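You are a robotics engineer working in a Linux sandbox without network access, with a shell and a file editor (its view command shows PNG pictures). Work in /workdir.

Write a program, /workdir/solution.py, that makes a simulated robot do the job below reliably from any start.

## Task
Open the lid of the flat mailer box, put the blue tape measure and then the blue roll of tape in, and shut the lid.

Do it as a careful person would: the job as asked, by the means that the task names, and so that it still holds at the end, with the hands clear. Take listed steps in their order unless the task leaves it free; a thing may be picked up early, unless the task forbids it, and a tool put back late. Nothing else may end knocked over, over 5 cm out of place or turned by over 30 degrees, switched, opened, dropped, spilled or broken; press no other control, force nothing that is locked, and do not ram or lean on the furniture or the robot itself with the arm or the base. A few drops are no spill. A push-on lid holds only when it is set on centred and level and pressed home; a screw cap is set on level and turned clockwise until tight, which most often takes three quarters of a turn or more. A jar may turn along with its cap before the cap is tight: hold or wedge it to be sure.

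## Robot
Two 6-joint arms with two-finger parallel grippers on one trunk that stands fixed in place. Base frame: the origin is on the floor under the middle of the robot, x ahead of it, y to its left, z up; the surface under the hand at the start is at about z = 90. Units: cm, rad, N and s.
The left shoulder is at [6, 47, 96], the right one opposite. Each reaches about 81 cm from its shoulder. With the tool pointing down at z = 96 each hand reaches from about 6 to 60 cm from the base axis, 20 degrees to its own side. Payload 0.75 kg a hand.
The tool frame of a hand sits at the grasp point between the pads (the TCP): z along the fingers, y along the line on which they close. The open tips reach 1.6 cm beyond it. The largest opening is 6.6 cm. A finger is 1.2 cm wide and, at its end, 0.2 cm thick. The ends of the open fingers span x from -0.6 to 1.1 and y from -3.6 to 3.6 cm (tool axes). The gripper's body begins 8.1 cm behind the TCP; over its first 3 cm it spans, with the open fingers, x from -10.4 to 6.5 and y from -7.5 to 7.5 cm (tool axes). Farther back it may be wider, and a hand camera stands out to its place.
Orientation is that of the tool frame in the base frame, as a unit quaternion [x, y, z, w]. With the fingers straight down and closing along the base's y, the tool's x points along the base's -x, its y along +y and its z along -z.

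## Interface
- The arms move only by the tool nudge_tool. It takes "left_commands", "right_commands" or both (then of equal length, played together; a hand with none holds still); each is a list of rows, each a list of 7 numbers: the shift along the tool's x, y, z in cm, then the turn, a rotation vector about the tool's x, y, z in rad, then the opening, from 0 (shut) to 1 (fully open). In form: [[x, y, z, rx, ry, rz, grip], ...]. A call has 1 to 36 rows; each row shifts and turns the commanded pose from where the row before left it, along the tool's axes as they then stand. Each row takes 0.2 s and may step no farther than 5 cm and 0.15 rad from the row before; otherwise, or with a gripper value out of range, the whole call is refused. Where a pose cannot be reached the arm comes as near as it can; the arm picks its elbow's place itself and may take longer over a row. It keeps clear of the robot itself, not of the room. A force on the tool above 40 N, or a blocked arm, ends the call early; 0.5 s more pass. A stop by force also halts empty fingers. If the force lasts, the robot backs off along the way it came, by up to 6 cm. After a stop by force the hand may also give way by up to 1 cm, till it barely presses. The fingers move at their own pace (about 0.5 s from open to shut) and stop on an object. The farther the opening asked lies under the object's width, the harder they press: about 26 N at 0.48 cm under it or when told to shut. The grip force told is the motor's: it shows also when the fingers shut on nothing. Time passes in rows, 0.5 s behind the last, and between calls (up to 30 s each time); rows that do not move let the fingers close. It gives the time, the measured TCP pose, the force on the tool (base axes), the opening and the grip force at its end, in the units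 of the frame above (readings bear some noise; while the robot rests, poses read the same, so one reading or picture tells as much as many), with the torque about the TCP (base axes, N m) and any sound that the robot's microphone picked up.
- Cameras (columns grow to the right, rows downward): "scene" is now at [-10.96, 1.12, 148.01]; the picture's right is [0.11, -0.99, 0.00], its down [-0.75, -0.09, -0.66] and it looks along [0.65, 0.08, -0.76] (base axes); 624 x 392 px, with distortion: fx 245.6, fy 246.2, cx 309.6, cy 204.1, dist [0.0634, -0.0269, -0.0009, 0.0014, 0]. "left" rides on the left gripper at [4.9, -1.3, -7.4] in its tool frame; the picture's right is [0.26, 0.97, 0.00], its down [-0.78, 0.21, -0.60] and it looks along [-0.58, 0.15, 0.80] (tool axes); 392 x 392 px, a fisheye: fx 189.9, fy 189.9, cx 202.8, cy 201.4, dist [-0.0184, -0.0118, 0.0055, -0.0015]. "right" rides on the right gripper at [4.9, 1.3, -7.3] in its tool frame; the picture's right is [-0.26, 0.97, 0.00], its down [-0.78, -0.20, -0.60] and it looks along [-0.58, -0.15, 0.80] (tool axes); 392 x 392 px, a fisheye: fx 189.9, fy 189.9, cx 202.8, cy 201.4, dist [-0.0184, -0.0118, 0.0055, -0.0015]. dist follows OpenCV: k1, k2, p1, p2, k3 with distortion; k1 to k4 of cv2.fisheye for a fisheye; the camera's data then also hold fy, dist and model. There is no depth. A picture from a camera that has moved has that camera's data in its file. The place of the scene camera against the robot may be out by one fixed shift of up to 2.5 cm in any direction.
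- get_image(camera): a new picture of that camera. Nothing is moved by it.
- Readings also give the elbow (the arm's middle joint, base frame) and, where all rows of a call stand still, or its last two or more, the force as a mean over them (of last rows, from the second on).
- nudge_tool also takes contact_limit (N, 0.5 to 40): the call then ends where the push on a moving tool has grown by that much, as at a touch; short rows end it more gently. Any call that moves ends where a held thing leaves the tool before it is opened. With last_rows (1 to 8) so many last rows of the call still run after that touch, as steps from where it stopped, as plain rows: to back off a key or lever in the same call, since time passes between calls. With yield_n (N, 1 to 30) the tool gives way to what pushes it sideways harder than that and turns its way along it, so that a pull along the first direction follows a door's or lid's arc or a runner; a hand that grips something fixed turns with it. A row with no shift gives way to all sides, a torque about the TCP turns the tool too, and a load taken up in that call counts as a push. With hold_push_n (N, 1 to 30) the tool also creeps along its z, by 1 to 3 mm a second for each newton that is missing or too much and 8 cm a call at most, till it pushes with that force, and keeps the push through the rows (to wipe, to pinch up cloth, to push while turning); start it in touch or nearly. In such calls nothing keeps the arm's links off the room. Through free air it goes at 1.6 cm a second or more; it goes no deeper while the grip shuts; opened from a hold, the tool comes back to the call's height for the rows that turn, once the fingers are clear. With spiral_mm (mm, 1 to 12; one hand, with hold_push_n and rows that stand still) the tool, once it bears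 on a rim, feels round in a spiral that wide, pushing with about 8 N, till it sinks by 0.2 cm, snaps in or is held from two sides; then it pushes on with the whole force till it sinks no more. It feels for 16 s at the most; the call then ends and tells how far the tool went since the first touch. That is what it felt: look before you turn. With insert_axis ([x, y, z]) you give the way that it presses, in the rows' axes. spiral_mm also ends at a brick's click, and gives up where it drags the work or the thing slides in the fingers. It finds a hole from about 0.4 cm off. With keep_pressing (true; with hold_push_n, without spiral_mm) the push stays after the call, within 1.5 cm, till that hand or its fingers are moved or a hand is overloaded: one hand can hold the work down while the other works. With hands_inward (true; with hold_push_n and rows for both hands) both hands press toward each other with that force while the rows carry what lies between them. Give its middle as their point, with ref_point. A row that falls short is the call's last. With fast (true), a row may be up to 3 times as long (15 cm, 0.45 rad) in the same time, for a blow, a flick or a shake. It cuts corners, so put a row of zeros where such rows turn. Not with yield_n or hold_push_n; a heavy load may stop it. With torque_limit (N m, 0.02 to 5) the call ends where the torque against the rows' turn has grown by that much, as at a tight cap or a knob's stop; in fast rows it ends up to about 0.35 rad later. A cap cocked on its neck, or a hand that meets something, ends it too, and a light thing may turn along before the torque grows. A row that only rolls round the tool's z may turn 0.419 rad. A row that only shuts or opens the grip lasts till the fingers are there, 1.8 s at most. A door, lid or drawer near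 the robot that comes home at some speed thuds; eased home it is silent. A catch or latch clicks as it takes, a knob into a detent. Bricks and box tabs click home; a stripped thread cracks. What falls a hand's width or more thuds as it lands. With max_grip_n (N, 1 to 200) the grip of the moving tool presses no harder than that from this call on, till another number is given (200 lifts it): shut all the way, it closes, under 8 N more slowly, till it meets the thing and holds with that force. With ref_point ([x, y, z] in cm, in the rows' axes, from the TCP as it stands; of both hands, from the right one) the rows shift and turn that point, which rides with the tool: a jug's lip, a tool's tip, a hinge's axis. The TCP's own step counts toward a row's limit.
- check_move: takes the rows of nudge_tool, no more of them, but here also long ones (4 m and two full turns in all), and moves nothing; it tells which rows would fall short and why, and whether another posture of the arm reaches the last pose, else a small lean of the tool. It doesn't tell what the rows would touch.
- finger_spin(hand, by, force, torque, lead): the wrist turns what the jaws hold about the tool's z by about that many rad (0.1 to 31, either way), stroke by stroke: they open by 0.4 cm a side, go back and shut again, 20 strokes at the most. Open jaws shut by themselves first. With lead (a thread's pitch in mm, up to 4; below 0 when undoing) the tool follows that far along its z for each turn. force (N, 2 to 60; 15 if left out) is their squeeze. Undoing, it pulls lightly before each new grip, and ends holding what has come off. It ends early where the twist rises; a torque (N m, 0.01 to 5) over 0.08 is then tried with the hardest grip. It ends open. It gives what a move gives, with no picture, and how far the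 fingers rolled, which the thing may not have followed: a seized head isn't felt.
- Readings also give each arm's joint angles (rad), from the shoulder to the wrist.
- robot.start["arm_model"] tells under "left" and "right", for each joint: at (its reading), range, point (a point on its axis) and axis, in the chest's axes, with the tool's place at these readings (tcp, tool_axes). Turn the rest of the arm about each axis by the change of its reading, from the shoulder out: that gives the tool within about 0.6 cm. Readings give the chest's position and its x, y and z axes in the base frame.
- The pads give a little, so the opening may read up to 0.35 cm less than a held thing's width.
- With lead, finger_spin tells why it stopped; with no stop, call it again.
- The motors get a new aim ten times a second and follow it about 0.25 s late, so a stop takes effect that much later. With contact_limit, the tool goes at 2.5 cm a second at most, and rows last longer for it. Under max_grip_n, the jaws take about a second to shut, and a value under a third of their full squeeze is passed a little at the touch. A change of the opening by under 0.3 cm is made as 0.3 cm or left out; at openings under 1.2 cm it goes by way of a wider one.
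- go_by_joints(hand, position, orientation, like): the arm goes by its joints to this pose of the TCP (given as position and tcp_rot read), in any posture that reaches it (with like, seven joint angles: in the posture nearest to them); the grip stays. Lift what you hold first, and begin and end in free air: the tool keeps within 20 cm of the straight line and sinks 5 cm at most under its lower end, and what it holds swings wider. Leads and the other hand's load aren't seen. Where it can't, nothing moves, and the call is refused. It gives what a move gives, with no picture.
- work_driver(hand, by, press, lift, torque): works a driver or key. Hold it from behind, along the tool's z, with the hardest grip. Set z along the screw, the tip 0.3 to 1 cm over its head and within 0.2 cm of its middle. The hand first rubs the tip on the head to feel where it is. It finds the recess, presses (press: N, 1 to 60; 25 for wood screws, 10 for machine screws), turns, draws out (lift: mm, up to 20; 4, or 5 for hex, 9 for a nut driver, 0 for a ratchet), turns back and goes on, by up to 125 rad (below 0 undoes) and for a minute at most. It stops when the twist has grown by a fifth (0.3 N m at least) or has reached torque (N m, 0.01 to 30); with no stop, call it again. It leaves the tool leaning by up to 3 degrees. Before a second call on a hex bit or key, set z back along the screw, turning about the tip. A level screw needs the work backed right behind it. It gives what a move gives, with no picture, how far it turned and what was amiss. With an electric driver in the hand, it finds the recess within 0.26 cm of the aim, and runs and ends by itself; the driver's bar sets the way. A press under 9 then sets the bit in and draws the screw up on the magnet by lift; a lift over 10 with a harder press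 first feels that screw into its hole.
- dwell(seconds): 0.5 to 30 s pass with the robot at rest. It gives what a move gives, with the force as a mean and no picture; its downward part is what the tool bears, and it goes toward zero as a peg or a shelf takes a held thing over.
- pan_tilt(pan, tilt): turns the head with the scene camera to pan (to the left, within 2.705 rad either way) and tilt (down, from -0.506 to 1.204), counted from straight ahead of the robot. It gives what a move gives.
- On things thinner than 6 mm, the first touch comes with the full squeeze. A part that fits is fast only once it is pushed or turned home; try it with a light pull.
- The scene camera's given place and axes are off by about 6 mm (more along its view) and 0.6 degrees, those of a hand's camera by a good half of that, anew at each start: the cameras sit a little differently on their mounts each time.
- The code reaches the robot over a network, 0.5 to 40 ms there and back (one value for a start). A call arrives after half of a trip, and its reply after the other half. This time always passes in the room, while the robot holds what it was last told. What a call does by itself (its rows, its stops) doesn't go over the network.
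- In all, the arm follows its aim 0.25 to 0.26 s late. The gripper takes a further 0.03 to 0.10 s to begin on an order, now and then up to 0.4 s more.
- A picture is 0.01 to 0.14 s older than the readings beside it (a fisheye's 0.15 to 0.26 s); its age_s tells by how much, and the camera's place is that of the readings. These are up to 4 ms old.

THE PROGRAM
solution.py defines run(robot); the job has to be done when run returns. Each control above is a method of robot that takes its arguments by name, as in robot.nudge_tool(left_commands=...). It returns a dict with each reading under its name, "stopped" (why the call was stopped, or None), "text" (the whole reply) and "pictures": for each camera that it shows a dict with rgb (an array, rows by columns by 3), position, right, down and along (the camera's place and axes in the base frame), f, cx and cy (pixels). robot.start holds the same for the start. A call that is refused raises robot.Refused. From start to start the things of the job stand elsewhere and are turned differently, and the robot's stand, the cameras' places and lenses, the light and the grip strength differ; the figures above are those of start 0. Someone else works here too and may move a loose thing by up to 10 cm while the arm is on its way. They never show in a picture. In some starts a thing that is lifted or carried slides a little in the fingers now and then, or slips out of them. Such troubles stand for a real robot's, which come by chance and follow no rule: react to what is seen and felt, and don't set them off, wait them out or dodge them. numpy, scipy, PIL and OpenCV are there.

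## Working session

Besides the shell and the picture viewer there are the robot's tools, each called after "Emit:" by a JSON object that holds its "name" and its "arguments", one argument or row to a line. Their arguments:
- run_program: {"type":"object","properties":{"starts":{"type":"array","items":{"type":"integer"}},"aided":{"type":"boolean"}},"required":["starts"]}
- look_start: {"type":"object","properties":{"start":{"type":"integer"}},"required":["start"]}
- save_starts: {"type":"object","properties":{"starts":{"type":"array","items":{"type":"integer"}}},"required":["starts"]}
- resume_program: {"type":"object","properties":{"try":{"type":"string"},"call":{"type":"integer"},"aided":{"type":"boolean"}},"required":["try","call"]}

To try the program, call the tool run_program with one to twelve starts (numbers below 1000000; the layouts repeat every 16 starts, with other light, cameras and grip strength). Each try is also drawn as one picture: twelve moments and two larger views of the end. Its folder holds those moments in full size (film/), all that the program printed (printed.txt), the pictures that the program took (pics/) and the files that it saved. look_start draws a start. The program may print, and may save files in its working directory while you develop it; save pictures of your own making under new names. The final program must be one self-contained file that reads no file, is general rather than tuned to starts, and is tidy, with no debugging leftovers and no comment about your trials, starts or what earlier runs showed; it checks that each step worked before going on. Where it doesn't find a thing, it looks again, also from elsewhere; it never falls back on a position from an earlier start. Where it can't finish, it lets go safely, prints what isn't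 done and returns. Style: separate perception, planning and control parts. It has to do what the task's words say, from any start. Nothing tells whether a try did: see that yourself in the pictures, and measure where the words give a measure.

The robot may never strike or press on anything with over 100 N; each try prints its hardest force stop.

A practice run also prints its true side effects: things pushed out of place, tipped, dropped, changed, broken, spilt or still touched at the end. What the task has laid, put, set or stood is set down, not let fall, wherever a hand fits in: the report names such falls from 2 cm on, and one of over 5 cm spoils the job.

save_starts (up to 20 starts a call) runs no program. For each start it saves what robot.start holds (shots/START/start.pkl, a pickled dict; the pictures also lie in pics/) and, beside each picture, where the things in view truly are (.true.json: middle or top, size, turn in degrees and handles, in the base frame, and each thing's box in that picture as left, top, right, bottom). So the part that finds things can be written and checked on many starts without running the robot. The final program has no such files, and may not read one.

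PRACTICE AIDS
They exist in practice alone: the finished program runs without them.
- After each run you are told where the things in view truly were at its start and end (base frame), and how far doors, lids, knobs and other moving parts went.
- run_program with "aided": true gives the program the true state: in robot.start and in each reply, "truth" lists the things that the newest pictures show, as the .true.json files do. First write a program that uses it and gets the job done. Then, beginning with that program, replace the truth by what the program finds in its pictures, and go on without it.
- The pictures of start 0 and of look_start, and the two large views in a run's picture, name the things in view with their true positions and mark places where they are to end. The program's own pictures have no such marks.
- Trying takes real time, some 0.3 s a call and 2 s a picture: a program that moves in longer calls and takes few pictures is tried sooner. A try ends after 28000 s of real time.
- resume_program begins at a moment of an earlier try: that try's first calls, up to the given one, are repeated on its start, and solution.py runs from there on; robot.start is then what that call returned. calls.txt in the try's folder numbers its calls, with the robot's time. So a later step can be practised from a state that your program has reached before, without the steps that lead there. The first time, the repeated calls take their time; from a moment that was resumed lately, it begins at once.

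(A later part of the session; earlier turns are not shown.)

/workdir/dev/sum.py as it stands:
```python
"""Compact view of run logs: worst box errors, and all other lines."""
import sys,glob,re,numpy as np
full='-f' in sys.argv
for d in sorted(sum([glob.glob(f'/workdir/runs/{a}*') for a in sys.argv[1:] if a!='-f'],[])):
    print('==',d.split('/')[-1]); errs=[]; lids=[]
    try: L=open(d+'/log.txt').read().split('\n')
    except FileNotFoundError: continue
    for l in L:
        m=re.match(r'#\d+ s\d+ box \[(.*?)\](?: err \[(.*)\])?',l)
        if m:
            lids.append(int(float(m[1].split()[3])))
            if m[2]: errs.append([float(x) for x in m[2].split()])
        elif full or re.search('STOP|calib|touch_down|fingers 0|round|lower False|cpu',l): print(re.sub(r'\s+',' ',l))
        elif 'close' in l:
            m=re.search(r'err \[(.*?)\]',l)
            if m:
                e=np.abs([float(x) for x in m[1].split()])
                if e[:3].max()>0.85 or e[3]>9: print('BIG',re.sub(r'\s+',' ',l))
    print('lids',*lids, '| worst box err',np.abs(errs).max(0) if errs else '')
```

Emit:
{"name": "run_program", "arguments": {
  "starts": [4,5,6,7],
  "aided": true
}}

```text
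start 4: the program ran to its end; ended at 219 s after 97 calls; force stops 0; side effects: none; picture: runs/010_start4/film.png
truly, at the start (base frame, cm): white-lined mailer box lid middle [39.0, -13.3, 99.0], turned to -0.0 degrees (shut 0.0, open 150.0); tape measure middle [29.8, 31.4, 93.3], turned -51.0 degrees; white-lined mailer box middle [39.0, -13.3, 94.4], turned -90.0 degrees; insulating tape roll middle [37.4, 18.8, 90.9], turned 80.0 degrees; cable reel fourth socket flap middle [56.8, 59.4, 106.4], turned to 0.0 degrees (shut 0.0, open 95.0); white-lined mailer box end flap middle [50.6, -36.5, 94.6], turned to 43.0 degrees (shut 0.0, open 120.0); cable reel first socket flap middle [60.4, 55.3, 109.6], turned to 0.0 degrees (shut 0.0, open 95.0); staple gun lever middle [54.8, 30.6, 103.2], turned to -0.0 degrees (shut 0.0, open 22.0); cable reel third socket flap middle [58.8, 57.0, 100.9], turned to -0.0 degrees (shut 0.0, open 95.0); cable reel second socket flap middle [62.5, 53.0, 104.1], turned to -0.0 degrees (shut 0.0, open 95.0); staple gun middle [54.5, 28.6, 96.1], turned -99.0 degrees; tape gun middle [42.6, -74.9, 93.3], turned -86.0 degrees; tape gun tape roll middle [49.8, -68.8, 92.8], turned to 0.1 degrees (shut 0.0, open 360.0); order box long front flap middle [60.4, -25.0, 104.6], turned to 108.0 degrees (shut 0.0, open 190.0); cable reel drum middle [65.4, 61.3, 105.2], turned to 0.0 degrees (shut 0.0, open 360.0); tape gun middle [63.8, -53.6, 93.3], turned -112.0 degrees
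truly, at the end (base frame, cm): white-lined mailer box lid middle [39.4, -13.3, 99.0], turned to -0.0 degrees (shut 0.0, open 150.0); tape measure middle [31.4, 1.0, 93.7], turned -90.0 degrees; white-lined mailer box middle [39.4, -13.3, 94.4], turned -89.0 degrees; insulating tape roll middle [42.7, -3.4, 91.3], turned 58.0 degrees; cable reel fourth socket flap middle [56.8, 59.4, 106.4], turned to 0.0 degrees (shut 0.0, open 95.0); white-lined mailer box end flap middle [51.3, -36.4, 94.6], turned to 43.0 degrees (shut 0.0, open 120.0); cable reel first socket flap middle [60.4, 55.3, 109.6], turned to 0.0 degrees (shut 0.0, open 95.0); staple gun lever middle [54.8, 30.6, 103.2], turned to -0.0 degrees (shut 0.0, open 22.0); cable reel third socket flap middle [58.8, 57.0, 100.9], turned to -0.0 degrees (shut 0.0, open 95.0); cable reel second socket flap middle [62.5, 53.0, 104.1], turned to -0.0 degrees (shut 0.0, open 95.0); staple gun middle [54.5, 28.6, 96.1], turned -99.0 degrees; tape gun middle [42.6, -74.9, 93.3], turned -86.0 degrees; tape gun tape roll middle [49.8, -68.8, 92.8], turned to 0.1 degrees (shut 0.0, open 360.0); order box long front flap middle [60.4, -25.0, 104.6], turned to 108.0 degrees (shut 0.0, open 190.0); cable reel drum middle [65.4, 61.3, 105.2], turned to 0.0 degrees (shut 0.0, open 360.0); tape gun middle [63.8, -53.6, 93.3], turned -112.0 degrees
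truly, parts that move: white-lined mailer box lid turns from 0 (shut) to 150 (open) degrees: -0 at the start, -0 to 99.8 on the way, -0 at the end; cable reel fourth socket flap turns from 0 (shut) to 95 (open) degrees: 0 at the start, 0 to 0 on the way, 0 at the end; white-lined mailer box end flap turns from 0 (shut) to 120 (open) degrees: 43 at the start, 43 to 43 on the way, 43 at the end; cable reel first socket flap turns from 0 (shut) to 95 (open) degrees: 0 at the start, 0 to 0 on the way, 0 at the end; staple gun lever turns from 0 (shut) to 22 (open) degrees: -0 at the start, -0 to -0 on the way, -0 at the end; cable reel third socket flap turns from 0 (shut) to 95 (open) degrees: -0 at the start, -0 to -0 on the way, -0 at the end; cable reel second socket flap turns from 0 (shut) to 95 (open) degrees: -0 at the start, -0 to -0 on the way, -0 at the end; tape gun tape roll turns from 0 (shut) to 360 (open) degrees: 0.1 at the start, 0.1 to 0.1 on the way, 0.1 at the end
Done: both things are in the box, and its lid is shut.

start 5: the program ran to its end; ended at 256 s after 109 calls; force stops 0; side effects: none; picture: runs/010_start5/film.png
truly, at the start (base frame, cm): white-lined mailer box lid middle [43.7, -9.6, 99.0], turned to -0.0 degrees (shut 0.0, open 150.0); tape measure middle [42.6, 19.8, 93.3], turned 93.0 degrees; white-lined mailer box middle [43.7, -9.6, 94.4], turned 97.0 degrees; insulating tape roll middle [50.4, 23.1, 90.9], turned -23.0 degrees; staple gun lever middle [59.8, 35.6, 103.2], turned to -0.0 degrees (shut 0.0, open 22.0); tape gun middle [47.6, -69.9, 93.3], turned -86.0 degrees; cable reel fourth socket flap middle [61.8, 64.4, 106.4], turned to 0.0 degrees (shut 0.0, open 95.0); tape gun tape roll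 middle [54.8, -63.8, 92.8], turned to 0.1 degrees (shut 0.0, open 360.0); staple gun middle [59.5, 33.6, 96.1], turned -99.0 degrees; cable reel first socket flap middle [65.4, 60.3, 109.6], turned to 0.0 degrees (shut 0.0, open 95.0); cable reel third socket flap middle [63.8, 62.0, 100.9], turned to -0.0 degrees (shut 0.0, open 95.0); cable reel second socket flap middle [67.5, 58.0, 104.1], turned to -0.0 degrees (shut 0.0, open 95.0); white-lined mailer box end flap middle [29.3, 12.1, 94.6], turned to 43.0 degrees (shut 0.0, open 120.0); staple gun magazine slider middle [57.9, 23.4, 91.6], slid to 0.0 (shut 0.0, open 9.0); tape gun middle [68.8, -48.6, 93.3], turned -112.0 degrees
truly, at the end (base frame, cm): white-lined mailer box lid middle [43.6, -10.2, 99.0], turned to -0.0 degrees (shut 0.0, open 150.0); tape measure middle [35.9, -2.5, 93.7], turned 108.0 degrees; white-lined mailer box middle [43.6, -10.2, 94.4], turned 97.0 degrees; insulating tape roll middle [46.3, 0.9, 91.3], turned -64.0 degrees; staple gun lever middle [59.8, 35.6, 103.2], turned to -0.0 degrees (shut 0.0, open 22.0); marker cap middle [47.8, -86.0, 91.0], turned -84.0 degrees; sachet middle [47.8, -94.5, 90.8]; cable reel fourth socket flap middle [61.8, 64.4, 106.4], turned to 0.0 degrees (shut 0.0, open 95.0); staple gun middle [59.5, 33.6, 96.1], turned -99.0 degrees; cable reel first socket flap middle [65.4, 60.3, 109.6], turned to 0.0 degrees (shut 0.0, open 95.0); tape gun middle [47.6, -69.9, 93.3], turned -86.0 degrees; sachet middle [41.4, -111.4, 90.8]; cable reel third socket flap middle [63.8, 62.0, 100.9], turned to -0.0 degrees (shut 0.0, open 95.0); tape gun pressure roller middle [52.0, -75.3, 93.6], turned to -0.0 degrees (shut 0.0, open 360.0); cable reel second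 socket flap middle [67.5, 58.0, 104.1], turned to -0.0 degrees (shut 0.0, open 95.0); white-lined mailer box end flap middle [29.1, 11.4, 94.6], turned to 43.0 degrees (shut 0.0, open 120.0)
truly, parts that move: white-lined mailer box lid turns from 0 (shut) to 150 (open) degrees: -0 at the start, -0 to 150 on the way, -0 at the end; staple gun lever turns from 0 (shut) to 22 (open) degrees: -0 at the start, -0 to -0 on the way, -0 at the end; cable reel fourth socket flap turns from 0 (shut) to 95 (open) degrees: 0 at the start, 0 to 0 on the way, 0 at the end; tape gun tape roll turns from 0 (shut) to 360 (open) degrees: 0.1 at the start, 0.1 to 0.1 on the way, 0.1 at the end; cable reel first socket flap turns from 0 (shut) to 95 (open) degrees: 0 at the start, 0 to 0 on the way, 0 at the end; cable reel third socket flap turns from 0 (shut) to 95 (open) degrees: -0 at the start, -0 to -0 on the way, -0 at the end; cable reel second socket flap turns from 0 (shut) to 95 (open) degrees: -0 at the start, -0 to -0 on the way, -0 at the end; white-lined mailer box end flap turns from 0 (shut) to 120 (open) degrees: 43 at the start, 43 to 43 on the way, 43 at the end
Done: both things are in the box, and its lid is shut.

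start 6: the program ran to its end; ended at 219 s after 94 calls; force stops 0; side effects: none; picture: runs/010_start6/film.png
truly, at the start (base frame, cm): white-lined mailer box lid middle [38.0, -4.7, 99.0], turned to -0.0 degrees (shut 0.0, open 150.0); tape measure middle [46.1, 37.3, 93.3], turned 30.0 degrees; white-lined mailer box middle [38.0, -4.7, 94.4], turned -97.0 degrees; insulating tape roll middle [42.2, 23.4, 90.9], turned 95.0 degrees; staple gun lever middle [54.8, 40.6, 103.2], turned to -0.0 degrees (shut 0.0, open 22.0); tape gun middle [42.6, -64.9, 93.3], turned -86.0 degrees; white-lined mailer box end flap middle [46.5, -29.3, 94.6], turned to 43.0 degrees (shut 0.0, open 120.0); tape gun tape roll middle [49.8, -58.8, 92.8], turned to 0.1 degrees (shut 0.0, open 360.0); staple gun middle [54.5, 38.6, 96.1], turned -99.0 degrees; cable reel first socket flap middle [60.4, 65.3, 109.6], turned to 0.0 degrees (shut 0.0, open 95.0); cable reel fourth socket flap middle [56.8, 69.4, 106.4], turned to 0.0 degrees (shut 0.0, open 95.0); tape gun pressure roller middle [47.0, -70.3, 93.6], turned to -0.0 degrees (shut 0.0, open 360.0); cable reel second socket flap middle [62.5, 63.0, 104.1], turned to -0.0 degrees (shut 0.0, open 95.0); staple gun magazine slider middle [52.9, 28.4, 91.6], slid to 0.0 (shut 0.0, open 9.0); cable reel third socket flap middle [58.8, 67.0, 100.9], turned to -0.0 degrees (shut 0.0, open 95.0); tape gun middle [63.8, -43.6, 93.3], turned -112.0 degrees
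truly, at the end (base frame, cm): white-lined mailer box lid middle [38.0, -4.7, 99.0], turned to -0.0 degrees (shut 0.0, open 150.0); tape measure middle [37.0, -4.1, 93.7], turned -61.0 degrees; white-lined mailer box middle [38.0, -4.7, 94.4], turned -97.0 degrees; insulating tape roll middle [35.9, 5.0, 91.3], turned 101.0 degrees; staple gun lever middle [54.8, 40.6, 103.2], turned to -0.0 degrees (shut 0.0, open 22.0); tape gun middle [42.6, -64.9, 93.3], turned -86.0 degrees; white-lined mailer box end flap middle [46.5, -29.3, 94.6], turned to 43.0 degrees (shut 0.0, open 120.0); staple gun middle [54.5, 38.6, 96.1], turned -99.0 degrees; tape gun tape roll middle [49.8, -58.8, 92.8], turned to 0.1 degrees (shut 0.0, open 360.0); cable reel first socket flap middle [60.4, 65.3, 109.6], turned to 0.0 degrees (shut 0.0, open 95.0); tape gun pressure roller middle [47.0, -70.3, 93.6], turned to -0.0 degrees (shut 0.0, open 360.0); staple gun magazine slider middle [52.9, 28.4, 91.6], slid to 0.0 (shut 0.0, open 9.0); cable reel second socket flap middle [62.5, 63.0, 104.1], turned to -0.0 degrees (shut 0.0, open 95.0); cable reel third socket flap middle [58.8, 67.0, 100.9], turned to -0.0 degrees (shut 0.0, open 95.0); tape gun middle [63.8, -43.6, 93.3], turned -112.0 degrees; tape gun pressure roller middle [65.3, -50.4, 93.6], turned to -0.0 degrees (shut 0.0, open 360.0)
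truly, parts that move: white-lined mailer box lid turns from 0 (shut) to 150 (open) degrees: -0 at the start, -0 to 99.8 on the way, -0 at the end; staple gun lever turns from 0 (shut) to 22 (open) degrees: -0 at the start, -0 to -0 on the way, -0 at the end; white-lined mailer box end flap turns from 0 (shut) to 120 (open) degrees: 43 at the start, 43 to 43 on the way, 43 at the end; tape gun tape roll turns from 0 (shut) to 360 (open) degrees: 0.1 at the start, 0.1 to 0.1 on the way, 0.1 at the end; cable reel first socket flap turns from 0 (shut) to 95 (open) degrees: 0 at the start, 0 to 0 on the way, 0 at the end; cable reel fourth socket flap turns from 0 (shut) to 95 (open) degrees: 0 at the start, 0 to 0 on the way, 0 at the end; tape gun pressure roller turns from 0 (shut) to 360 (open) degrees: -0 at the start, -0 to -0 on the way, -0 at the end; cable reel second socket flap turns from 0 (shut) to 95 (open) degrees: -0 at the start, -0 to -0 on the way, -0 at the end
Done: both things are in the box, and its lid is shut.

start 7: the program ran to its end; ended at 222 s after 100 calls; force stops 0; side effects: none; picture: runs/010_start7/film.png
truly, at the start (base frame, cm): white-lined mailer box lid middle [39.8, -11.1, 99.0], turned to -0.0 degrees (shut 0.0, open 150.0); tape measure middle [38.6, 37.4, 93.3], turned 111.0 degrees; white-lined mailer box middle [39.8, -11.1, 94.4], turned -90.0 degrees; insulating tape roll middle [46.0, 19.0, 90.9], turned -172.0 degrees; cable reel fourth socket flap middle [56.8, 59.4, 106.4], turned to 0.0 degrees (shut 0.0, open 95.0); cable reel first socket flap middle [60.4, 55.3, 109.6], turned to 0.0 degrees (shut 0.0, open 95.0); staple gun lever middle [54.8, 30.6, 103.2], turned to -0.0 degrees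 (shut 0.0, open 22.0); white-lined mailer box end flap middle [51.6, -34.3, 94.6], turned to 43.0 degrees (shut 0.0, open 120.0); cable reel third socket flap middle [58.8, 57.0, 100.9], turned to -0.0 degrees (shut 0.0, open 95.0); cable reel second socket flap middle [62.5, 53.0, 104.1], turned to -0.0 degrees (shut 0.0, open 95.0); staple gun middle [54.5, 28.6, 96.1], turned -99.0 degrees; tape gun middle [42.6, -74.9, 93.3], turned -86.0 degrees; tape gun tape roll middle [49.8, -68.8, 92.8], turned to 0.1 degrees (shut 0.0, open 360.0); order box long front flap middle [60.4, -25.0, 104.6], turned to 108.0 degrees (shut 0.0, open 190.0); cable reel drum middle [65.4, 61.3, 105.2], turned to 0.0 degrees (shut 0.0, open 360.0); tape gun middle [63.8, -53.6, 93.3], turned -112.0 degrees
truly, at the end (base frame, cm): white-lined mailer box lid middle [39.8, -11.1, 99.0], turned to -0.0 degrees (shut 0.0, open 150.0); tape measure middle [45.3, -2.7, 93.7], turned 132.0 degrees; white-lined mailer box middle [39.8, -11.1, 94.4], turned -89.0 degrees; insulating tape roll middle [35.5, 0.4, 91.3], turned -162.0 degrees; cable reel fourth socket flap middle [56.8, 59.4, 106.4], turned to 0.0 degrees (shut 0.0, open 95.0); cable reel first socket flap middle [60.4, 55.3, 109.6], turned to 0.0 degrees (shut 0.0, open 95.0); staple gun lever middle [54.8, 30.6, 103.2], turned to -0.0 degrees (shut 0.0, open 22.0); white-lined mailer box end flap middle [51.6, -34.3, 94.6], turned to 43.0 degrees (shut 0.0, open 120.0); cable reel third socket flap middle [58.8, 57.0, 100.9], turned to -0.0 degrees (shut 0.0, open 95.0); cable reel second socket flap middle [62.5, 53.0, 104.1], turned to -0.0 degrees (shut 0.0, open 95.0); staple gun middle [54.5, 28.6, 96.1], turned -99.0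 degrees; tape gun tape roll middle [49.8, -68.8, 92.8], turned to 0.1 degrees (shut 0.0, open 360.0); tape gun middle [42.6, -74.9, 93.3], turned -86.0 degrees; order box long front flap middle [60.4, -25.0, 104.6], turned to 108.0 degrees (shut 0.0, open 190.0); cable reel drum middle [65.4, 61.3, 105.2], turned to 0.0 degrees (shut 0.0, open 360.0); tape gun middle [63.8, -53.6, 93.3], turned -112.0 degrees
truly, parts that move: white-lined mailer box lid turns from 0 (shut) to 150 (open) degrees: -0 at the start, -0 to 103.3 on the way, -0 at the end; cable reel fourth socket flap turns from 0 (shut) to 95 (open) degrees: 0 at the start, 0 to 0 on the way, 0 at the end; cable reel first socket flap turns from 0 (shut) to 95 (open) degrees: 0 at the start, 0 to 0 on the way, 0 at the end; staple gun lever turns from 0 (shut) to 22 (open) degrees: -0 at the start, -0 to -0 on the way, -0 at the end; white-lined mailer box end flap turns from 0 (shut) to 120 (open) degrees: 43 at the start, 43 to 43 on the way, 43 at the end; cable reel third socket flap turns from 0 (shut) to 95 (open) degrees: -0 at the start, -0 to -0 on the way, -0 at the end; cable reel second socket flap turns from 0 (shut) to 95 (open) degrees: -0 at the start, -0 to -0 on the way, -0 at the end; tape gun tape roll turns from 0 (shut) to 360 (open) degrees: 0.1 at the start, 0.1 to 0.1 on the way, 0.1 at the end
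Done: both things are in the box, and its lid is shut.
```

```bash
cd /workdir/dev; cat bench.out; python sum.py 010_
```

```text
004_start1 33 roll in box ['1:none']
007_start3 14 tape  ['0:[ 1.23 -0.08  0.3 ] -3', '1:[ 1.23 -0.08  0.3 ] -3', '2:[ 1.23 -0.08  0.3 ] -3']
007_start3 27 tape in box ['0:[ 1.26 -0.75  0.2 ] -0', '1:[ 1.26 -0.75  0.2 ] -0', '2:[ 1.26 -0.75  0.2 ] -0']
85 views
variant None
  tape measure missing [] wrong [] rms [0.44 0.36 3.25] max [0.96 0.85 9.2 ] min [12.9   0.41  0.46]
  roll of tape missing [] wrong [] rms [0.33 0.24 0.  ] max [1.06 0.51 0.  ] min [10.2   0.84  1.81]
== 010_start4
#6 s2 calibrate True [ 38.4 -13.8 179.7 0. ] err [-0.6 -0.5 -0.3 0. ] offset [ 0. 1.5 -0.2]
#37 s15 fingers 0 3.2 at [30.1 31.1 94.8] lean 10
#43 s16 touch_down [ 0.3 0.1 -0.3] aim [0. 0. 0.2] [ 10.6 -17.6 11.6]
#70 s21 fingers 0 5.15 at [37.8 18.2 92.4] lean 28
#79 s22 touch_down [ 0.3 -0.3 -0.2] aim [-0. -0. -1.2] [ 5. -6.5 14.5]
cpu 77
lids 0 0 0 16 42 70 115 116 97 114 115 98 85 41 14 0 0 | worst box err [ 1.   0.7  0.8 17.3]
== 010_start5
#6 s2 calibrate True [ 43.5 -10.1 7.1 0. ] err [-0.2 -0.5 0.1 0. ] offset [0.7 0.5 0.3]
#46 s16 fingers 0 3.18 at [42.5 19.7 95.3] lean 20
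#53 s17 touch_down [0.3 0.1 0.4] aim [ 0. -0. -0.5] [ 8.9 -12.1 18.5]
#74 s22 fingers 0 5.2 at [50. 23. 92.5] lean 28
#82 s23 touch_down [ 0.3 -0. -0. ] aim [-0. -0. -1.2] [ 9.7 -8.8 16.1]
cpu 75
lids 0 0 0 21 49 82 126 149 150 149 150 150 150 150 150 128 97 59 22 0 0 | worst box err [0.7 0.8 0.9 2.2]
== 010_start6
#5 s2 calibrate True [ 37.8 -5.4 172.1 0. ] err [-0.2 -0.7 -0.9 0. ] offset [-1. -0.3 0.4]
BIG #31 s15 close tape [46. 37. 90.9 31.3] err [-0.1 -0.3 0.9 1.3] hand [ 46.1 37.1 100.8]
#39 s15 fingers 0 3.17 at [45.8 36.9 96. ] lean 29
#46 s16 touch_down [ 0.3 -0.1 1.1] aim [-0. 0. 0.2] [ 6.9 -11.5 16.8]
BIG #50 s17 close tape [ 37.4 -5.2 90.5 -58.3] err [ 0.4 -1.1 0.1 2.7] hand [ 36.4 -4. 105.2]
#68 s21 fingers 0 5.66 at [42.7 22.9 92.3] lean 10
#76 s22 touch_down [ 0.3 -0.2 0.1] aim [ 0. -0. -1.2] [ 6.1 -8.5 19.7]
cpu 76
lids 0 0 0 22 49 76 100 100 100 100 101 101 89 47 20 0 0 | worst box err [0.6 0.8 1.  2. ]
== 010_start7
#5 s2 calibrate True [ 40.6 -11.1 180.5 0. ] err [ 0.8 -0. 0.5 0. ] offset [-1.8 -1.4 -0.2]
BIG #27 s14 close tape [ 38.8 36.5 90.4 -69.9] err [ 0.2 -0.9 0.4 -0.9] hand [ 38.4 39.6 104.5]
#40 s15 fingers 0 3.17 at [38.6 37.3 95.6] lean 36
#47 s16 touch_down [0.2 0.1 0.4] aim [-0. 0. 0.2] [ 8.1 -10.8 11.6]
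#74 s23 fingers 0 5.11 at [44.5 23.8 92.2] lean 10
#82 s24 touch_down [ 0.1 -0. 0. ] aim [-0. 0. -0.5] [ 8.4 -13.4 14.3]
cpu 69
lids 0 0 0 20 47 74 104 106 104 108 105 110 88 44 19 0 0 | worst box err [0.9 0.2 1.  6.8]
```

Emit:
{"name": "run_program", "arguments": {
  "starts": [9,10,11,13,14,15],
  "aided": true
}}

```text
start 9: the program ran to its end; ended at 254 s after 111 calls; force stops 0; side effects: none; picture: runs/011_start9/film.png
truly, at the start (base frame, cm): white-lined mailer box lid middle [42.3, -16.0, 99.0], turned to -0.0 degrees (shut 0.0, open 150.0); tape measure middle [31.4, 27.3, 93.3], turned 10.0 degrees; white-lined mailer box middle [42.3, -16.0, 94.4], turned 85.0 degrees; insulating tape roll middle [30.2, 19.9, 90.9], turned 92.0 degrees; cable reel fourth socket flap middle [56.8, 59.4, 106.4], turned to 0.0 degrees (shut 0.0, open 95.0); cable reel first socket flap middle [60.4, 55.3, 109.6], turned to 0.0 degrees (shut 0.0, open 95.0); staple gun lever middle [54.8, 30.6, 103.2], turned to -0.0 degrees (shut 0.0, open 22.0); cable reel third socket flap middle [58.8, 57.0, 100.9], turned to -0.0 degrees (shut 0.0, open 95.0); cable reel second socket flap middle [62.5, 53.0, 104.1], turned to -0.0 degrees (shut 0.0, open 95.0); staple gun middle [54.5, 28.6, 96.1], turned -99.0 degrees; tape gun middle [42.6, -74.9, 93.3], turned -86.0 degrees; tape gun tape roll middle [49.8, -68.8, 92.8], turned to 0.1 degrees (shut 0.0, open 360.0); order box long front flap middle [60.4, -25.0, 104.6], turned to 108.0 degrees (shut 0.0, open 190.0); cable reel drum middle [65.4, 61.3, 105.2], turned to 0.0 degrees (shut 0.0, open 360.0); tape gun middle [63.8, -53.6, 93.3], turned -112.0 degrees; order box short right flap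 middle [70.0, -37.7, 104.2], turned to 102.0 degrees (shut 0.0, open 190.0)
truly, at the end (base frame, cm): white-lined mailer box lid middle [41.9, -16.1, 99.0], turned to -0.0 degrees (shut 0.0, open 150.0); tape measure middle [37.8, -10.4, 93.7], turned -63.0 degrees; white-lined mailer box middle [41.9, -16.1, 94.4], turned 85.0 degrees; insulating tape roll middle [39.1, -2.5, 91.3], turned 53.0 degrees; cable reel fourth socket flap middle [56.8, 59.4, 106.4], turned to 0.0 degrees (shut 0.0, open 95.0); marker cap middle [42.8, -91.0, 91.0], turned -84.0 degrees; cable reel first socket flap middle [60.4, 55.3, 109.6], turned to 0.0 degrees (shut 0.0, open 95.0); staple gun lever middle [54.8, 30.6, 103.2], turned to -0.0 degrees (shut 0.0, open 22.0); tape gun middle [42.6, -74.9, 93.3], turned -86.0 degrees; cable reel third socket flap middle [58.8, 57.0, 100.9], turned to -0.0 degrees (shut 0.0, open 95.0); tape gun pressure roller middle [47.0, -80.3, 93.6], turned to -0.0 degrees (shut 0.0, open 360.0); cable reel second socket flap middle [62.5, 53.0, 104.1], turned to -0.0 degrees (shut 0.0, open 95.0); staple gun middle [54.5, 28.6, 96.1], turned -99.0 degrees; marker pen middle [48.2, -90.4, 90.8], turned -84.0 degrees; cable reel drum middle [65.4, 61.3, 105.2], turned to 0.0 degrees (shut 0.0, open 360.0); sachet middle [36.4, -116.4, 90.8]
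truly, parts that move: white-lined mailer box lid turns from 0 (shut) to 150 (open) degrees: -0 at the start, -0 to 150 on the way, -0 at the end; cable reel fourth socket flap turns from 0 (shut) to 95 (open) degrees: 0 at the start, 0 to 0 on the way, 0 at the end; cable reel first socket flap turns from 0 (shut) to 95 (open) degrees: 0 at the start, 0 to 0 on the way, 0 at the end; staple gun lever turns from 0 (shut) to 22 (open) degrees: -0 at the start, -0 to -0 on the way, -0 at the end; cable reel third socket flap turns from 0 (shut) to 95 (open) degrees: -0 at the start, -0 to -0 on the way, -0 at the end; cable reel second socket flap turns from 0 (shut) to 95 (open) degrees: -0 at the start, -0 to -0 on the way, -0 at the end; tape gun tape roll turns from 0 (shut) to 360 (open) degrees: 0.1 at the start, 0.1 to 0.1 on the way, 0.1 at the end; order box long front flap turns from 0 (shut) to 190 (open) degrees: 108 at the start, 108 to 108 on the way, 108 at the end
Done: both things are in the box, and its lid is shut.

start 10: the program ran to its end; ended at 245 s after 112 calls; force stops 0; side effects: none; picture: runs/011_start10/film.png
truly, at the start (base frame, cm): white-lined mailer box lid middle [44.7, -11.2, 99.0], turned to -0.0 degrees (shut 0.0, open 150.0); tape measure middle [51.2, 35.1, 93.3], turned -137.0 degrees; white-lined mailer box middle [44.7, -11.2, 94.4], turned 89.0 degrees; insulating tape roll middle [48.0, 22.2, 90.9], turned 73.0 degrees; staple gun lever middle [59.8, 35.6, 103.2], turned to -0.0 degrees (shut 0.0, open 22.0); tape gun middle [47.6, -69.9, 93.3], turned -86.0 degrees; cable reel fourth socket flap middle [61.8, 64.4, 106.4], turned to 0.0 degrees (shut 0.0, open 95.0); tape gun tape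 roll middle [54.8, -63.8, 92.8], turned to 0.1 degrees (shut 0.0, open 360.0); staple gun middle [59.5, 33.6, 96.1], turned -99.0 degrees; cable reel first socket flap middle [65.4, 60.3, 109.6], turned to 0.0 degrees (shut 0.0, open 95.0); cable reel third socket flap middle [63.8, 62.0, 100.9], turned to -0.0 degrees (shut 0.0, open 95.0); cable reel second socket flap middle [67.5, 58.0, 104.1], turned to -0.0 degrees (shut 0.0, open 95.0); white-lined mailer box end flap middle [33.7, 12.4, 94.6], turned to 43.0 degrees (shut 0.0, open 120.0); tape gun pressure roller middle [52.0, -75.3, 93.6], turned to -0.0 degrees (shut 0.0, open 360.0); tape gun middle [68.8, -48.6, 93.3], turned -112.0 degrees; staple gun magazine slider middle [57.9, 23.4, 91.6], slid to 0.0 (shut 0.0, open 9.0)
truly, at the end (base frame, cm): white-lined mailer box lid middle [44.9, -11.2, 99.0], turned to -0.0 degrees (shut 0.0, open 150.0); tape measure middle [40.8, -6.4, 93.7], turned 114.0 degrees; white-lined mailer box middle [44.9, -11.2, 94.4], turned 89.0 degrees; insulating tape roll middle [42.2, 1.9, 91.3], turned 46.0 degrees; staple gun lever middle [59.8, 35.6, 103.2], turned to -0.0 degrees (shut 0.0, open 22.0); marker cap middle [47.8, -86.0, 91.0], turned -84.0 degrees; sachet middle [47.8, -94.5, 90.8]; tape gun middle [47.6, -69.9, 93.3], turned -86.0 degrees; cable reel fourth socket flap middle [61.8, 64.4, 106.4], turned to 0.0 degrees (shut 0.0, open 95.0); staple gun middle [59.5, 33.6, 96.1], turned -99.0 degrees; cable reel first socket flap middle [65.4, 60.3, 109.6], turned to 0.0 degrees (shut 0.0, open 95.0); sachet middle [41.4, -111.4, 90.8]; tape gun pressure roller middle [52.0, -75.3, 93.6], turned to -0.0 degrees (shut 0.0, open 360.0); cable reel third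 socket flap middle [63.8, 62.0, 100.9], turned to -0.0 degrees (shut 0.0, open 95.0); marker pen middle [53.2, -85.4, 90.8], turned -84.0 degrees; cable reel second socket flap middle [67.5, 58.0, 104.1], turned to -0.0 degrees (shut 0.0, open 95.0)
truly, parts that move: white-lined mailer box lid turns from 0 (shut) to 150 (open) degrees: -0 at the start, -0 to 150 on the way, -0 at the end; staple gun lever turns from 0 (shut) to 22 (open) degrees: -0 at the start, -0 to -0 on the way, -0 at the end; cable reel fourth socket flap turns from 0 (shut) to 95 (open) degrees: 0 at the start, 0 to 0 on the way, 0 at the end; tape gun tape roll turns from 0 (shut) to 360 (open) degrees: 0.1 at the start, 0.1 to 0.1 on the way, 0.1 at the end; cable reel first socket flap turns from 0 (shut) to 95 (open) degrees: 0 at the start, 0 to 0 on the way, 0 at the end; cable reel third socket flap turns from 0 (shut) to 95 (open) degrees: -0 at the start, -0 to -0 on the way, -0 at the end; cable reel second socket flap turns from 0 (shut) to 95 (open) degrees: -0 at the start, -0 to -0 on the way, -0 at the end; white-lined mailer box end flap turns from 0 (shut) to 120 (open) degrees: 43 at the start, 43 to 43 on the way, 43 at the end
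Done: both things are in the box, and its lid is shut.

start 11: the program ran to its end; ended at 200 s after 97 calls; force stops 0; side effects: none; picture: runs/011_start11/film.png
truly, at the start (base frame, cm): white-lined mailer box lid middle [36.9, -6.3, 99.0], turned to -0.0 degrees (shut 0.0, open 150.0); tape measure middle [42.6, 26.8, 93.3], turned -88.0 degrees; white-lined mailer box middle [36.9, -6.3, 94.4], turned -90.0 degrees; insulating tape roll middle [32.9, 21.4, 90.9], turned -74.0 degrees; staple gun lever middle [54.8, 40.6, 103.2], turned to -0.0 degrees (shut 0.0, open 22.0); tape gun middle [42.6, -64.9, 93.3], turned -86.0 degrees; tape gun tape roll middle [49.8, -58.8, 92.8], turned to 0.1 degrees (shut 0.0, open 360.0); staple gun middle [54.5, 38.6, 96.1], turned -99.0 degrees; white-lined mailer box end flap middle [48.5, -29.6, 94.6], turned to 43.0 degrees (shut 0.0, open 120.0); cable reel first socket flap middle [60.4, 65.3, 109.6], turned to 0.0 degrees (shut 0.0, open 95.0); cable reel fourth socket flap middle [56.8, 69.4, 106.4], turned to 0.0 degrees (shut 0.0, open 95.0); tape gun pressure roller middle [47.0, -70.3, 93.6], turned to -0.0 degrees (shut 0.0, open 360.0); cable reel second socket flap middle [62.5, 63.0, 104.1], turned to -0.0 degrees (shut 0.0, open 95.0); cable reel third socket flap middle [58.8, 67.0, 100.9], turned to -0.0 degrees (shut 0.0, open 95.0); staple gun magazine slider middle [52.9, 28.4, 91.6], slid to 0.0 (shut 0.0, open 9.0); tape gun middle [63.8, -43.6, 93.3], turned -112.0 degrees
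truly, at the end (base frame, cm): white-lined mailer box lid middle [37.2, -6.3, 99.0], turned to -0.0 degrees (shut 0.0, open 150.0); tape measure middle [31.3, 4.6, 93.7], turned -84.0 degrees; white-lined mailer box middle [37.2, -6.3, 94.4], turned -89.0 degrees; insulating tape roll middle [42.1, 4.8, 91.3], turned -96.0 degrees; staple gun lever middle [54.8, 40.6, 103.2], turned to -0.0 degrees (shut 0.0, open 22.0); tape gun middle [42.6, -64.9, 93.3], turned -86.0 degrees; tape gun tape roll middle [49.8, -58.8, 92.8], turned to 0.1 degrees (shut 0.0, open 360.0); staple gun middle [54.5, 38.6, 96.1], turned -99.0 degrees; white-lined mailer box end flap middle [49.1, -29.5, 94.6], turned to 43.0 degrees (shut 0.0, open 120.0); cable reel first socket flap middle [60.4, 65.3, 109.6], turned to 0.0 degrees (shut 0.0, open 95.0); tape gun pressure roller middle [47.0, -70.3, 93.6], turned to -0.0 degrees (shut 0.0, open 360.0); cable reel second socket flap middle [62.5, 63.0, 104.1], turned to -0.0 degrees (shut 0.0, open 95.0); cable reel third socket flap middle [58.8, 67.0, 100.9], turned to -0.0 degrees (shut 0.0, open 95.0); staple gun magazine slider middle [52.9, 28.4, 91.6], slid to 0.0 (shut 0.0, open 9.0); tape gun middle [63.8, -43.6, 93.3], turned -112.0 degrees; tape gun pressure roller middle [65.3, -50.4, 93.6], turned to -0.0 degrees (shut 0.0, open 360.0)
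truly, parts that move: white-lined mailer box lid turns from 0 (shut) to 150 (open) degrees: -0 at the start, -0 to 100.2 on the way, -0 at the end; staple gun lever turns from 0 (shut) to 22 (open) degrees: -0 at the start, -0 to -0 on the way, -0 at the end; tape gun tape roll turns from 0 (shut) to 360 (open) degrees: 0.1 at the start, 0.1 to 0.1 on the way, 0.1 at the end; white-lined mailer box end flap turns from 0 (shut) to 120 (open) degrees: 43 at the start, 43 to 43 on the way, 43 at the end; cable reel first socket flap turns from 0 (shut) to 95 (open) degrees: 0 at the start, 0 to 0 on the way, 0 at the end; cable reel fourth socket flap turns from 0 (shut) to 95 (open) degrees: 0 at the start, 0 to 0 on the way, 0 at the end; tape gun pressure roller turns from 0 (shut) to 360 (open) degrees: -0 at the start, -0 to -0 on the way, -0 at the end; cable reel second socket flap turns from 0 (shut) to 95 (open) degrees: -0 at the start, -0 to -0 on the way, -0 at the end
Done: both things are in the box, and its lid is shut.

start 13: the program ran to its end; ended at 257 s after 114 calls; force stops 0; side effects: none; picture: runs/011_start13/film.png
truly, at the start (base frame, cm): white-lined mailer box lid middle [37.5, -19.1, 99.0], turned to -0.0 degrees (shut 0.0, open 150.0); tape measure middle [34.9, 27.7, 93.3], turned -54.0 degrees; white-lined mailer box middle [37.5, -19.1, 94.4], turned 84.0 degrees; insulating tape roll middle [46.2, 11.1, 90.9], turned 102.0 degrees; cable reel fourth socket flap middle [56.8, 54.4, 106.4], turned to 0.0 degrees (shut 0.0, open 95.0); cable reel first socket flap middle [60.4, 50.3, 109.6], turned to 0.0 degrees (shut 0.0, open 95.0); cable reel third socket flap middle [58.8, 52.0, 100.9], turned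 to -0.0 degrees (shut 0.0, open 95.0); cable reel second socket flap middle [62.5, 48.0, 104.1], turned to -0.0 degrees (shut 0.0, open 95.0); staple gun lever middle [54.8, 25.6, 103.2], turned to -0.0 degrees (shut 0.0, open 22.0); order box long front flap middle [60.4, -30.0, 104.6], turned to 108.0 degrees (shut 0.0, open 190.0); cable reel drum middle [65.4, 56.3, 105.2], turned to 0.0 degrees (shut 0.0, open 360.0); staple gun middle [54.5, 23.6, 96.1], turned -99.0 degrees; tape gun tape roll middle [49.8, -73.8, 92.8], turned to 0.1 degrees (shut 0.0, open 360.0); tape gun middle [42.6, -79.9, 93.3], turned -86.0 degrees; tape gun middle [63.8, -58.6, 93.3], turned -112.0 degrees; order box short right flap middle [70.0, -42.7, 104.2], turned to 102.0 degrees (shut 0.0, open 190.0)
truly, at the end (base frame, cm): white-lined mailer box lid middle [37.3, -19.0, 99.0], turned to -0.0 degrees (shut 0.0, open 150.0); tape measure middle [31.8, -12.2, 93.7], turned -75.0 degrees; white-lined mailer box middle [37.3, -19.0, 94.4], turned 85.0 degrees; insulating tape roll middle [40.9, -6.8, 91.3], turned 51.0 degrees; cable reel fourth socket flap middle [56.8, 54.4, 106.4], turned to 0.0 degrees (shut 0.0, open 95.0); tape gun middle [42.6, -79.9, 93.3], turned -86.0 degrees; cable reel first socket flap middle [60.4, 50.3, 109.6], turned to 0.0 degrees (shut 0.0, open 95.0); cable reel third socket flap middle [58.8, 52.0, 100.9], turned to -0.0 degrees (shut 0.0, open 95.0); tape gun pressure roller middle [47.0, -85.3, 93.6], turned to -0.0 degrees (shut 0.0, open 360.0); cable reel second socket flap middle [62.5, 48.0, 104.1], turned to -0.0 degrees (shut 0.0, open 95.0); staple gun lever middle [54.8, 25.6, 103.2], turned to -0.0 degrees (shut 0.0, open 22.0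); sachet middle [42.8, -104.5, 90.8]; cable reel drum middle [65.4, 56.3, 105.2], turned to 0.0 degrees (shut 0.0, open 360.0); tape gun tape roll middle [49.8, -73.8, 92.8], turned to 0.1 degrees (shut 0.0, open 360.0); staple gun middle [54.5, 23.6, 96.1], turned -99.0 degrees; cable reel middle [65.8, 56.7, 105.8], turned -48.0 degrees
truly, parts that move: white-lined mailer box lid turns from 0 (shut) to 150 (open) degrees: -0 at the start, -0 to 150 on the way, -0 at the end; cable reel fourth socket flap turns from 0 (shut) to 95 (open) degrees: 0 at the start, 0 to 0 on the way, 0 at the end; cable reel first socket flap turns from 0 (shut) to 95 (open) degrees: 0 at the start, 0 to 0 on the way, 0 at the end; cable reel third socket flap turns from 0 (shut) to 95 (open) degrees: -0 at the start, -0 to -0 on the way, -0 at the end; cable reel second socket flap turns from 0 (shut) to 95 (open) degrees: -0 at the start, -0 to -0 on the way, -0 at the end; staple gun lever turns from 0 (shut) to 22 (open) degrees: -0 at the start, -0 to -0 on the way, -0 at the end; order box long front flap turns from 0 (shut) to 190 (open) degrees: 108 at the start, 108 to 108 on the way, 108 at the end; cable reel drum turns from 0 (shut) to 360 (open) degrees: 0 at the start, 0 to 0 on the way, 0 at the end
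Done: both things are in the box, and its lid is shut.

start 14: the program ran to its end; ended at 354 s after 167 calls; force stops 0; side effects: none; picture: runs/011_start14/film.png
truly, at the start (base frame, cm): white-lined mailer box lid middle [40.4, -26.0, 99.0], turned to -0.0 degrees (shut 0.0, open 150.0); tape measure middle [28.7, 27.4, 93.3], turned 39.0 degrees; white-lined mailer box middle [40.4, -26.0, 94.4], turned 87.0 degrees; insulating tape roll middle [38.9, 6.2, 90.9], turned -142.0 degrees; cable reel fourth socket flap middle [56.8, 49.4, 106.4], turned to 0.0 degrees (shut 0.0, open 95.0); cable reel first socket flap middle [60.4, 45.3, 109.6], turned to 0.0 degrees (shut 0.0, open 95.0); cable reel third socket flap middle [58.8, 47.0, 100.9], turned to -0.0 degrees (shut 0.0, open 95.0); order box long front flap middle [60.4, -35.0, 104.6], turned to 108.0 degrees (shut 0.0, open 190.0); cable reel second socket flap middle [62.5, 43.0, 104.1], turned to -0.0 degrees (shut 0.0, open 95.0); cable reel drum middle [65.4, 51.3, 105.2], turned to 0.0 degrees (shut 0.0, open 360.0); staple gun lever middle [54.8, 20.6, 103.2], turned to -0.0 degrees (shut 0.0, open 22.0); cable reel middle [65.8, 51.7, 105.8], turned -48.0 degrees; order box short right flap middle [70.0, -47.7, 104.2], turned to 102.0 degrees (shut 0.0, open 190.0); staple gun middle [54.5, 18.6, 96.1], turned -99.0 degrees; tape gun middle [63.8, -63.6, 93.3], turned -112.0 degrees; tape gun tape roll middle [49.8, -78.8, 92.8], turned to 0.1 degrees (shut 0.0, open 360.0)
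truly, at the end (base frame, cm): white-lined mailer box lid middle [40.1, -26.0, 99.0], turned to -0.0 degrees (shut 0.0, open 150.0); tape measure middle [33.0, -14.5, 93.7], turned -100.0 degrees; white-lined mailer box middle [40.1, -26.0, 94.4], turned 87.0 degrees; insulating tape roll middle [43.2, -11.5, 91.3], turned -140.0 degrees; cable reel fourth socket flap middle [56.8, 49.4, 106.4], turned to 0.0 degrees (shut 0.0, open 95.0); tape gun middle [42.6, -84.9, 93.3], turned -86.0 degrees; cable reel first socket flap middle [60.4, 45.3, 109.6], turned to 0.0 degrees (shut 0.0, open 95.0); cable reel third socket flap middle [58.8, 47.0, 100.9], turned to -0.0 degrees (shut 0.0, open 95.0); tape gun pressure roller middle [47.0, -90.3, 93.6], turned to -0.0 degrees (shut 0.0, open 360.0); cable reel second socket flap middle [62.5, 43.0, 104.1], turned to -0.0 degrees (shut 0.0, open 95.0); tape gun tape roll middle [49.8, -78.8, 92.8], turned to 0.1 degrees (shut 0.0, open 360.0); cable reel drum middle [65.4, 51.3, 105.2], turned to 0.0 degrees (shut 0.0, open 360.0); sachet middle [42.8, -109.5, 90.8]; staple gun lever middle [54.8, 20.6, 103.2], turned to -0.0 degrees (shut 0.0, open 22.0); cable reel middle [65.8, 51.7, 105.8], turned -48.0 degrees; staple gun middle [54.5, 18.6, 96.1], turned -99.0 degrees
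truly, parts that move: white-lined mailer box lid turns from 0 (shut) to 150 (open) degrees: -0 at the start, -0 to 150 on the way, -0 at the end; cable reel fourth socket flap turns from 0 (shut) to 95 (open) degrees: 0 at the start, 0 to 0 on the way, 0 at the end; cable reel first socket flap turns from 0 (shut) to 95 (open) degrees: 0 at the start, 0 to 0 on the way, 0 at the end; cable reel third socket flap turns from 0 (shut) to 95 (open) degrees: -0 at the start, -0 to -0 on the way, -0 at the end; order box long front flap turns from 0 (shut) to 190 (open) degrees: 108 at the start, 108 to 108 on the way, 108 at the end; cable reel second socket flap turns from 0 (shut) to 95 (open) degrees: -0 at the start, -0 to -0 on the way, -0 at the end; cable reel drum turns from 0 (shut) to 360 (open) degrees: 0 at the start, 0 to 0 on the way, 0 at the end; staple gun lever turns from 0 (shut) to 22 (open) degrees: -0 at the start, -0 to -0 on the way, -0 at the end
Trying the roll of tape again: the left hand was stopped: stopped in row 8 (left hand): the held thing left the tool; the commanded pose is now the measured one.
Trying the roll of tape again: the left hand was stopped: stopped in row 6 (left hand): the held thing left the tool; the commanded pose is now the measured one.
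Done: both things are in the box, and its lid is shut.

start 15: the program ran to its end; ended at 263 s after 116 calls; force stops 0; side effects: none; picture: runs/011_start15/film.png
truly, at the start (base frame, cm): white-lined mailer box lid middle [47.4, -15.6, 99.0], turned to -0.0 degrees (shut 0.0, open 150.0); tape measure middle [32.2, 25.4, 93.3], turned 56.0 degrees; white-lined mailer box middle [47.4, -15.6, 94.4], turned 84.0 degrees; insulating tape roll middle [50.3, 21.1, 90.9], turned 92.0 degrees; cable reel fourth socket flap middle [61.8, 54.4, 106.4], turned to 0.0 degrees (shut 0.0, open 95.0); cable reel first socket flap middle [65.4, 50.3, 109.6], turned to 0.0 degrees (shut 0.0, open 95.0); cable reel third socket flap middle [63.8, 52.0, 100.9], turned to -0.0 degrees (shut 0.0, open 95.0); staple gun lever middle [59.8, 25.6, 103.2], turned to -0.0 degrees (shut 0.0, open 22.0); cable reel second socket flap middle [67.5, 48.0, 104.1], turned to -0.0 degrees (shut 0.0, open 95.0); order box long front flap middle [65.4, -30.0, 104.6], turned to 108.0 degrees (shut 0.0, open 190.0); staple gun middle [59.5, 23.6, 96.1], turned -99.0 degrees; cable reel drum middle [70.4, 56.3, 105.2], turned to 0.0 degrees (shut 0.0, open 360.0); tape gun middle [47.6, -79.9, 93.3], turned -86.0 degrees; tape gun tape roll middle [54.8, -73.8, 92.8], turned to 0.1 degrees (shut 0.0, open 360.0); white-lined mailer box end flap middle [38.2, 8.7, 94.6], turned to 43.0 degrees (shut 0.0, open 120.0)
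truly, at the end (base frame, cm): white-lined mailer box lid middle [46.5, -16.4, 99.0], turned to -0.0 degrees (shut 0.0, open 150.0); tape measure middle [41.6, -7.0, 93.7], turned 112.0 degrees; white-lined mailer box middle [46.5, -16.4, 94.4], turned 86.0 degrees; insulating tape roll middle [51.2, -2.9, 91.3], turned 32.0 degrees; tape gun middle [47.6, -79.9, 93.3], turned -86.0 degrees; cable reel fourth socket flap middle [61.8, 54.4, 106.4], turned to 0.0 degrees (shut 0.0, open 95.0); cable reel first socket flap middle [65.4, 50.3, 109.6], turned to 0.0 degrees (shut 0.0, open 95.0); tape gun pressure roller middle [52.0, -85.3, 93.6], turned to -0.0 degrees (shut 0.0, open 360.0); cable reel third socket flap middle [63.8, 52.0, 100.9], turned to -0.0 degrees (shut 0.0, open 95.0); staple gun lever middle [59.8, 25.6, 103.2], turned to -0.0 degrees (shut 0.0, open 22.0); cable reel second socket flap middle [67.5, 48.0, 104.1], turned to -0.0 degrees (shut 0.0, open 95.0); marker pen middle [53.2, -95.4, 90.8], turned -84.0 degrees; tape gun tape roll middle [54.8, -73.8, 92.8], turned to 0.1 degrees (shut 0.0, open 360.0); staple gun middle [59.5, 23.6, 96.1], turned -99.0 degrees; cable reel drum middle [70.4, 56.3, 105.2], turned to 0.0 degrees (shut 0.0, open 360.0); sachet middle [41.4, -121.4, 90.8]
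truly, parts that move: white-lined mailer box lid turns from 0 (shut) to 150 (open) degrees: -0 at the start, -0 to 150 on the way, -0 at the end; cable reel fourth socket flap turns from 0 (shut) to 95 (open) degrees: 0 at the start, 0 to 0 on the way, 0 at the end; cable reel first socket flap turns from 0 (shut) to 95 (open) degrees: 0 at the start, 0 to 0 on the way, 0 at the end; cable reel third socket flap turns from 0 (shut) to 95 (open) degrees: -0 at the start, -0 to -0 on the way, -0 at the end; staple gun lever turns from 0 (shut) to 22 (open) degrees: -0 at the start, -0 to -0 on the way, -0 at the end; cable reel second socket flap turns from 0 (shut) to 95 (open) degrees: -0 at the start, -0 to -0 on the way, -0 at the end; order box long front flap turns from 0 (shut) to 190 (open) degrees: 108 at the start, 108 to 108 on the way, 108 at the end; cable reel drum turns from 0 (shut) to 360 (open) degrees: 0 at the start, 0 to 0 on the way, 0 at the end
Done: both things are in the box, and its lid is shut.
```

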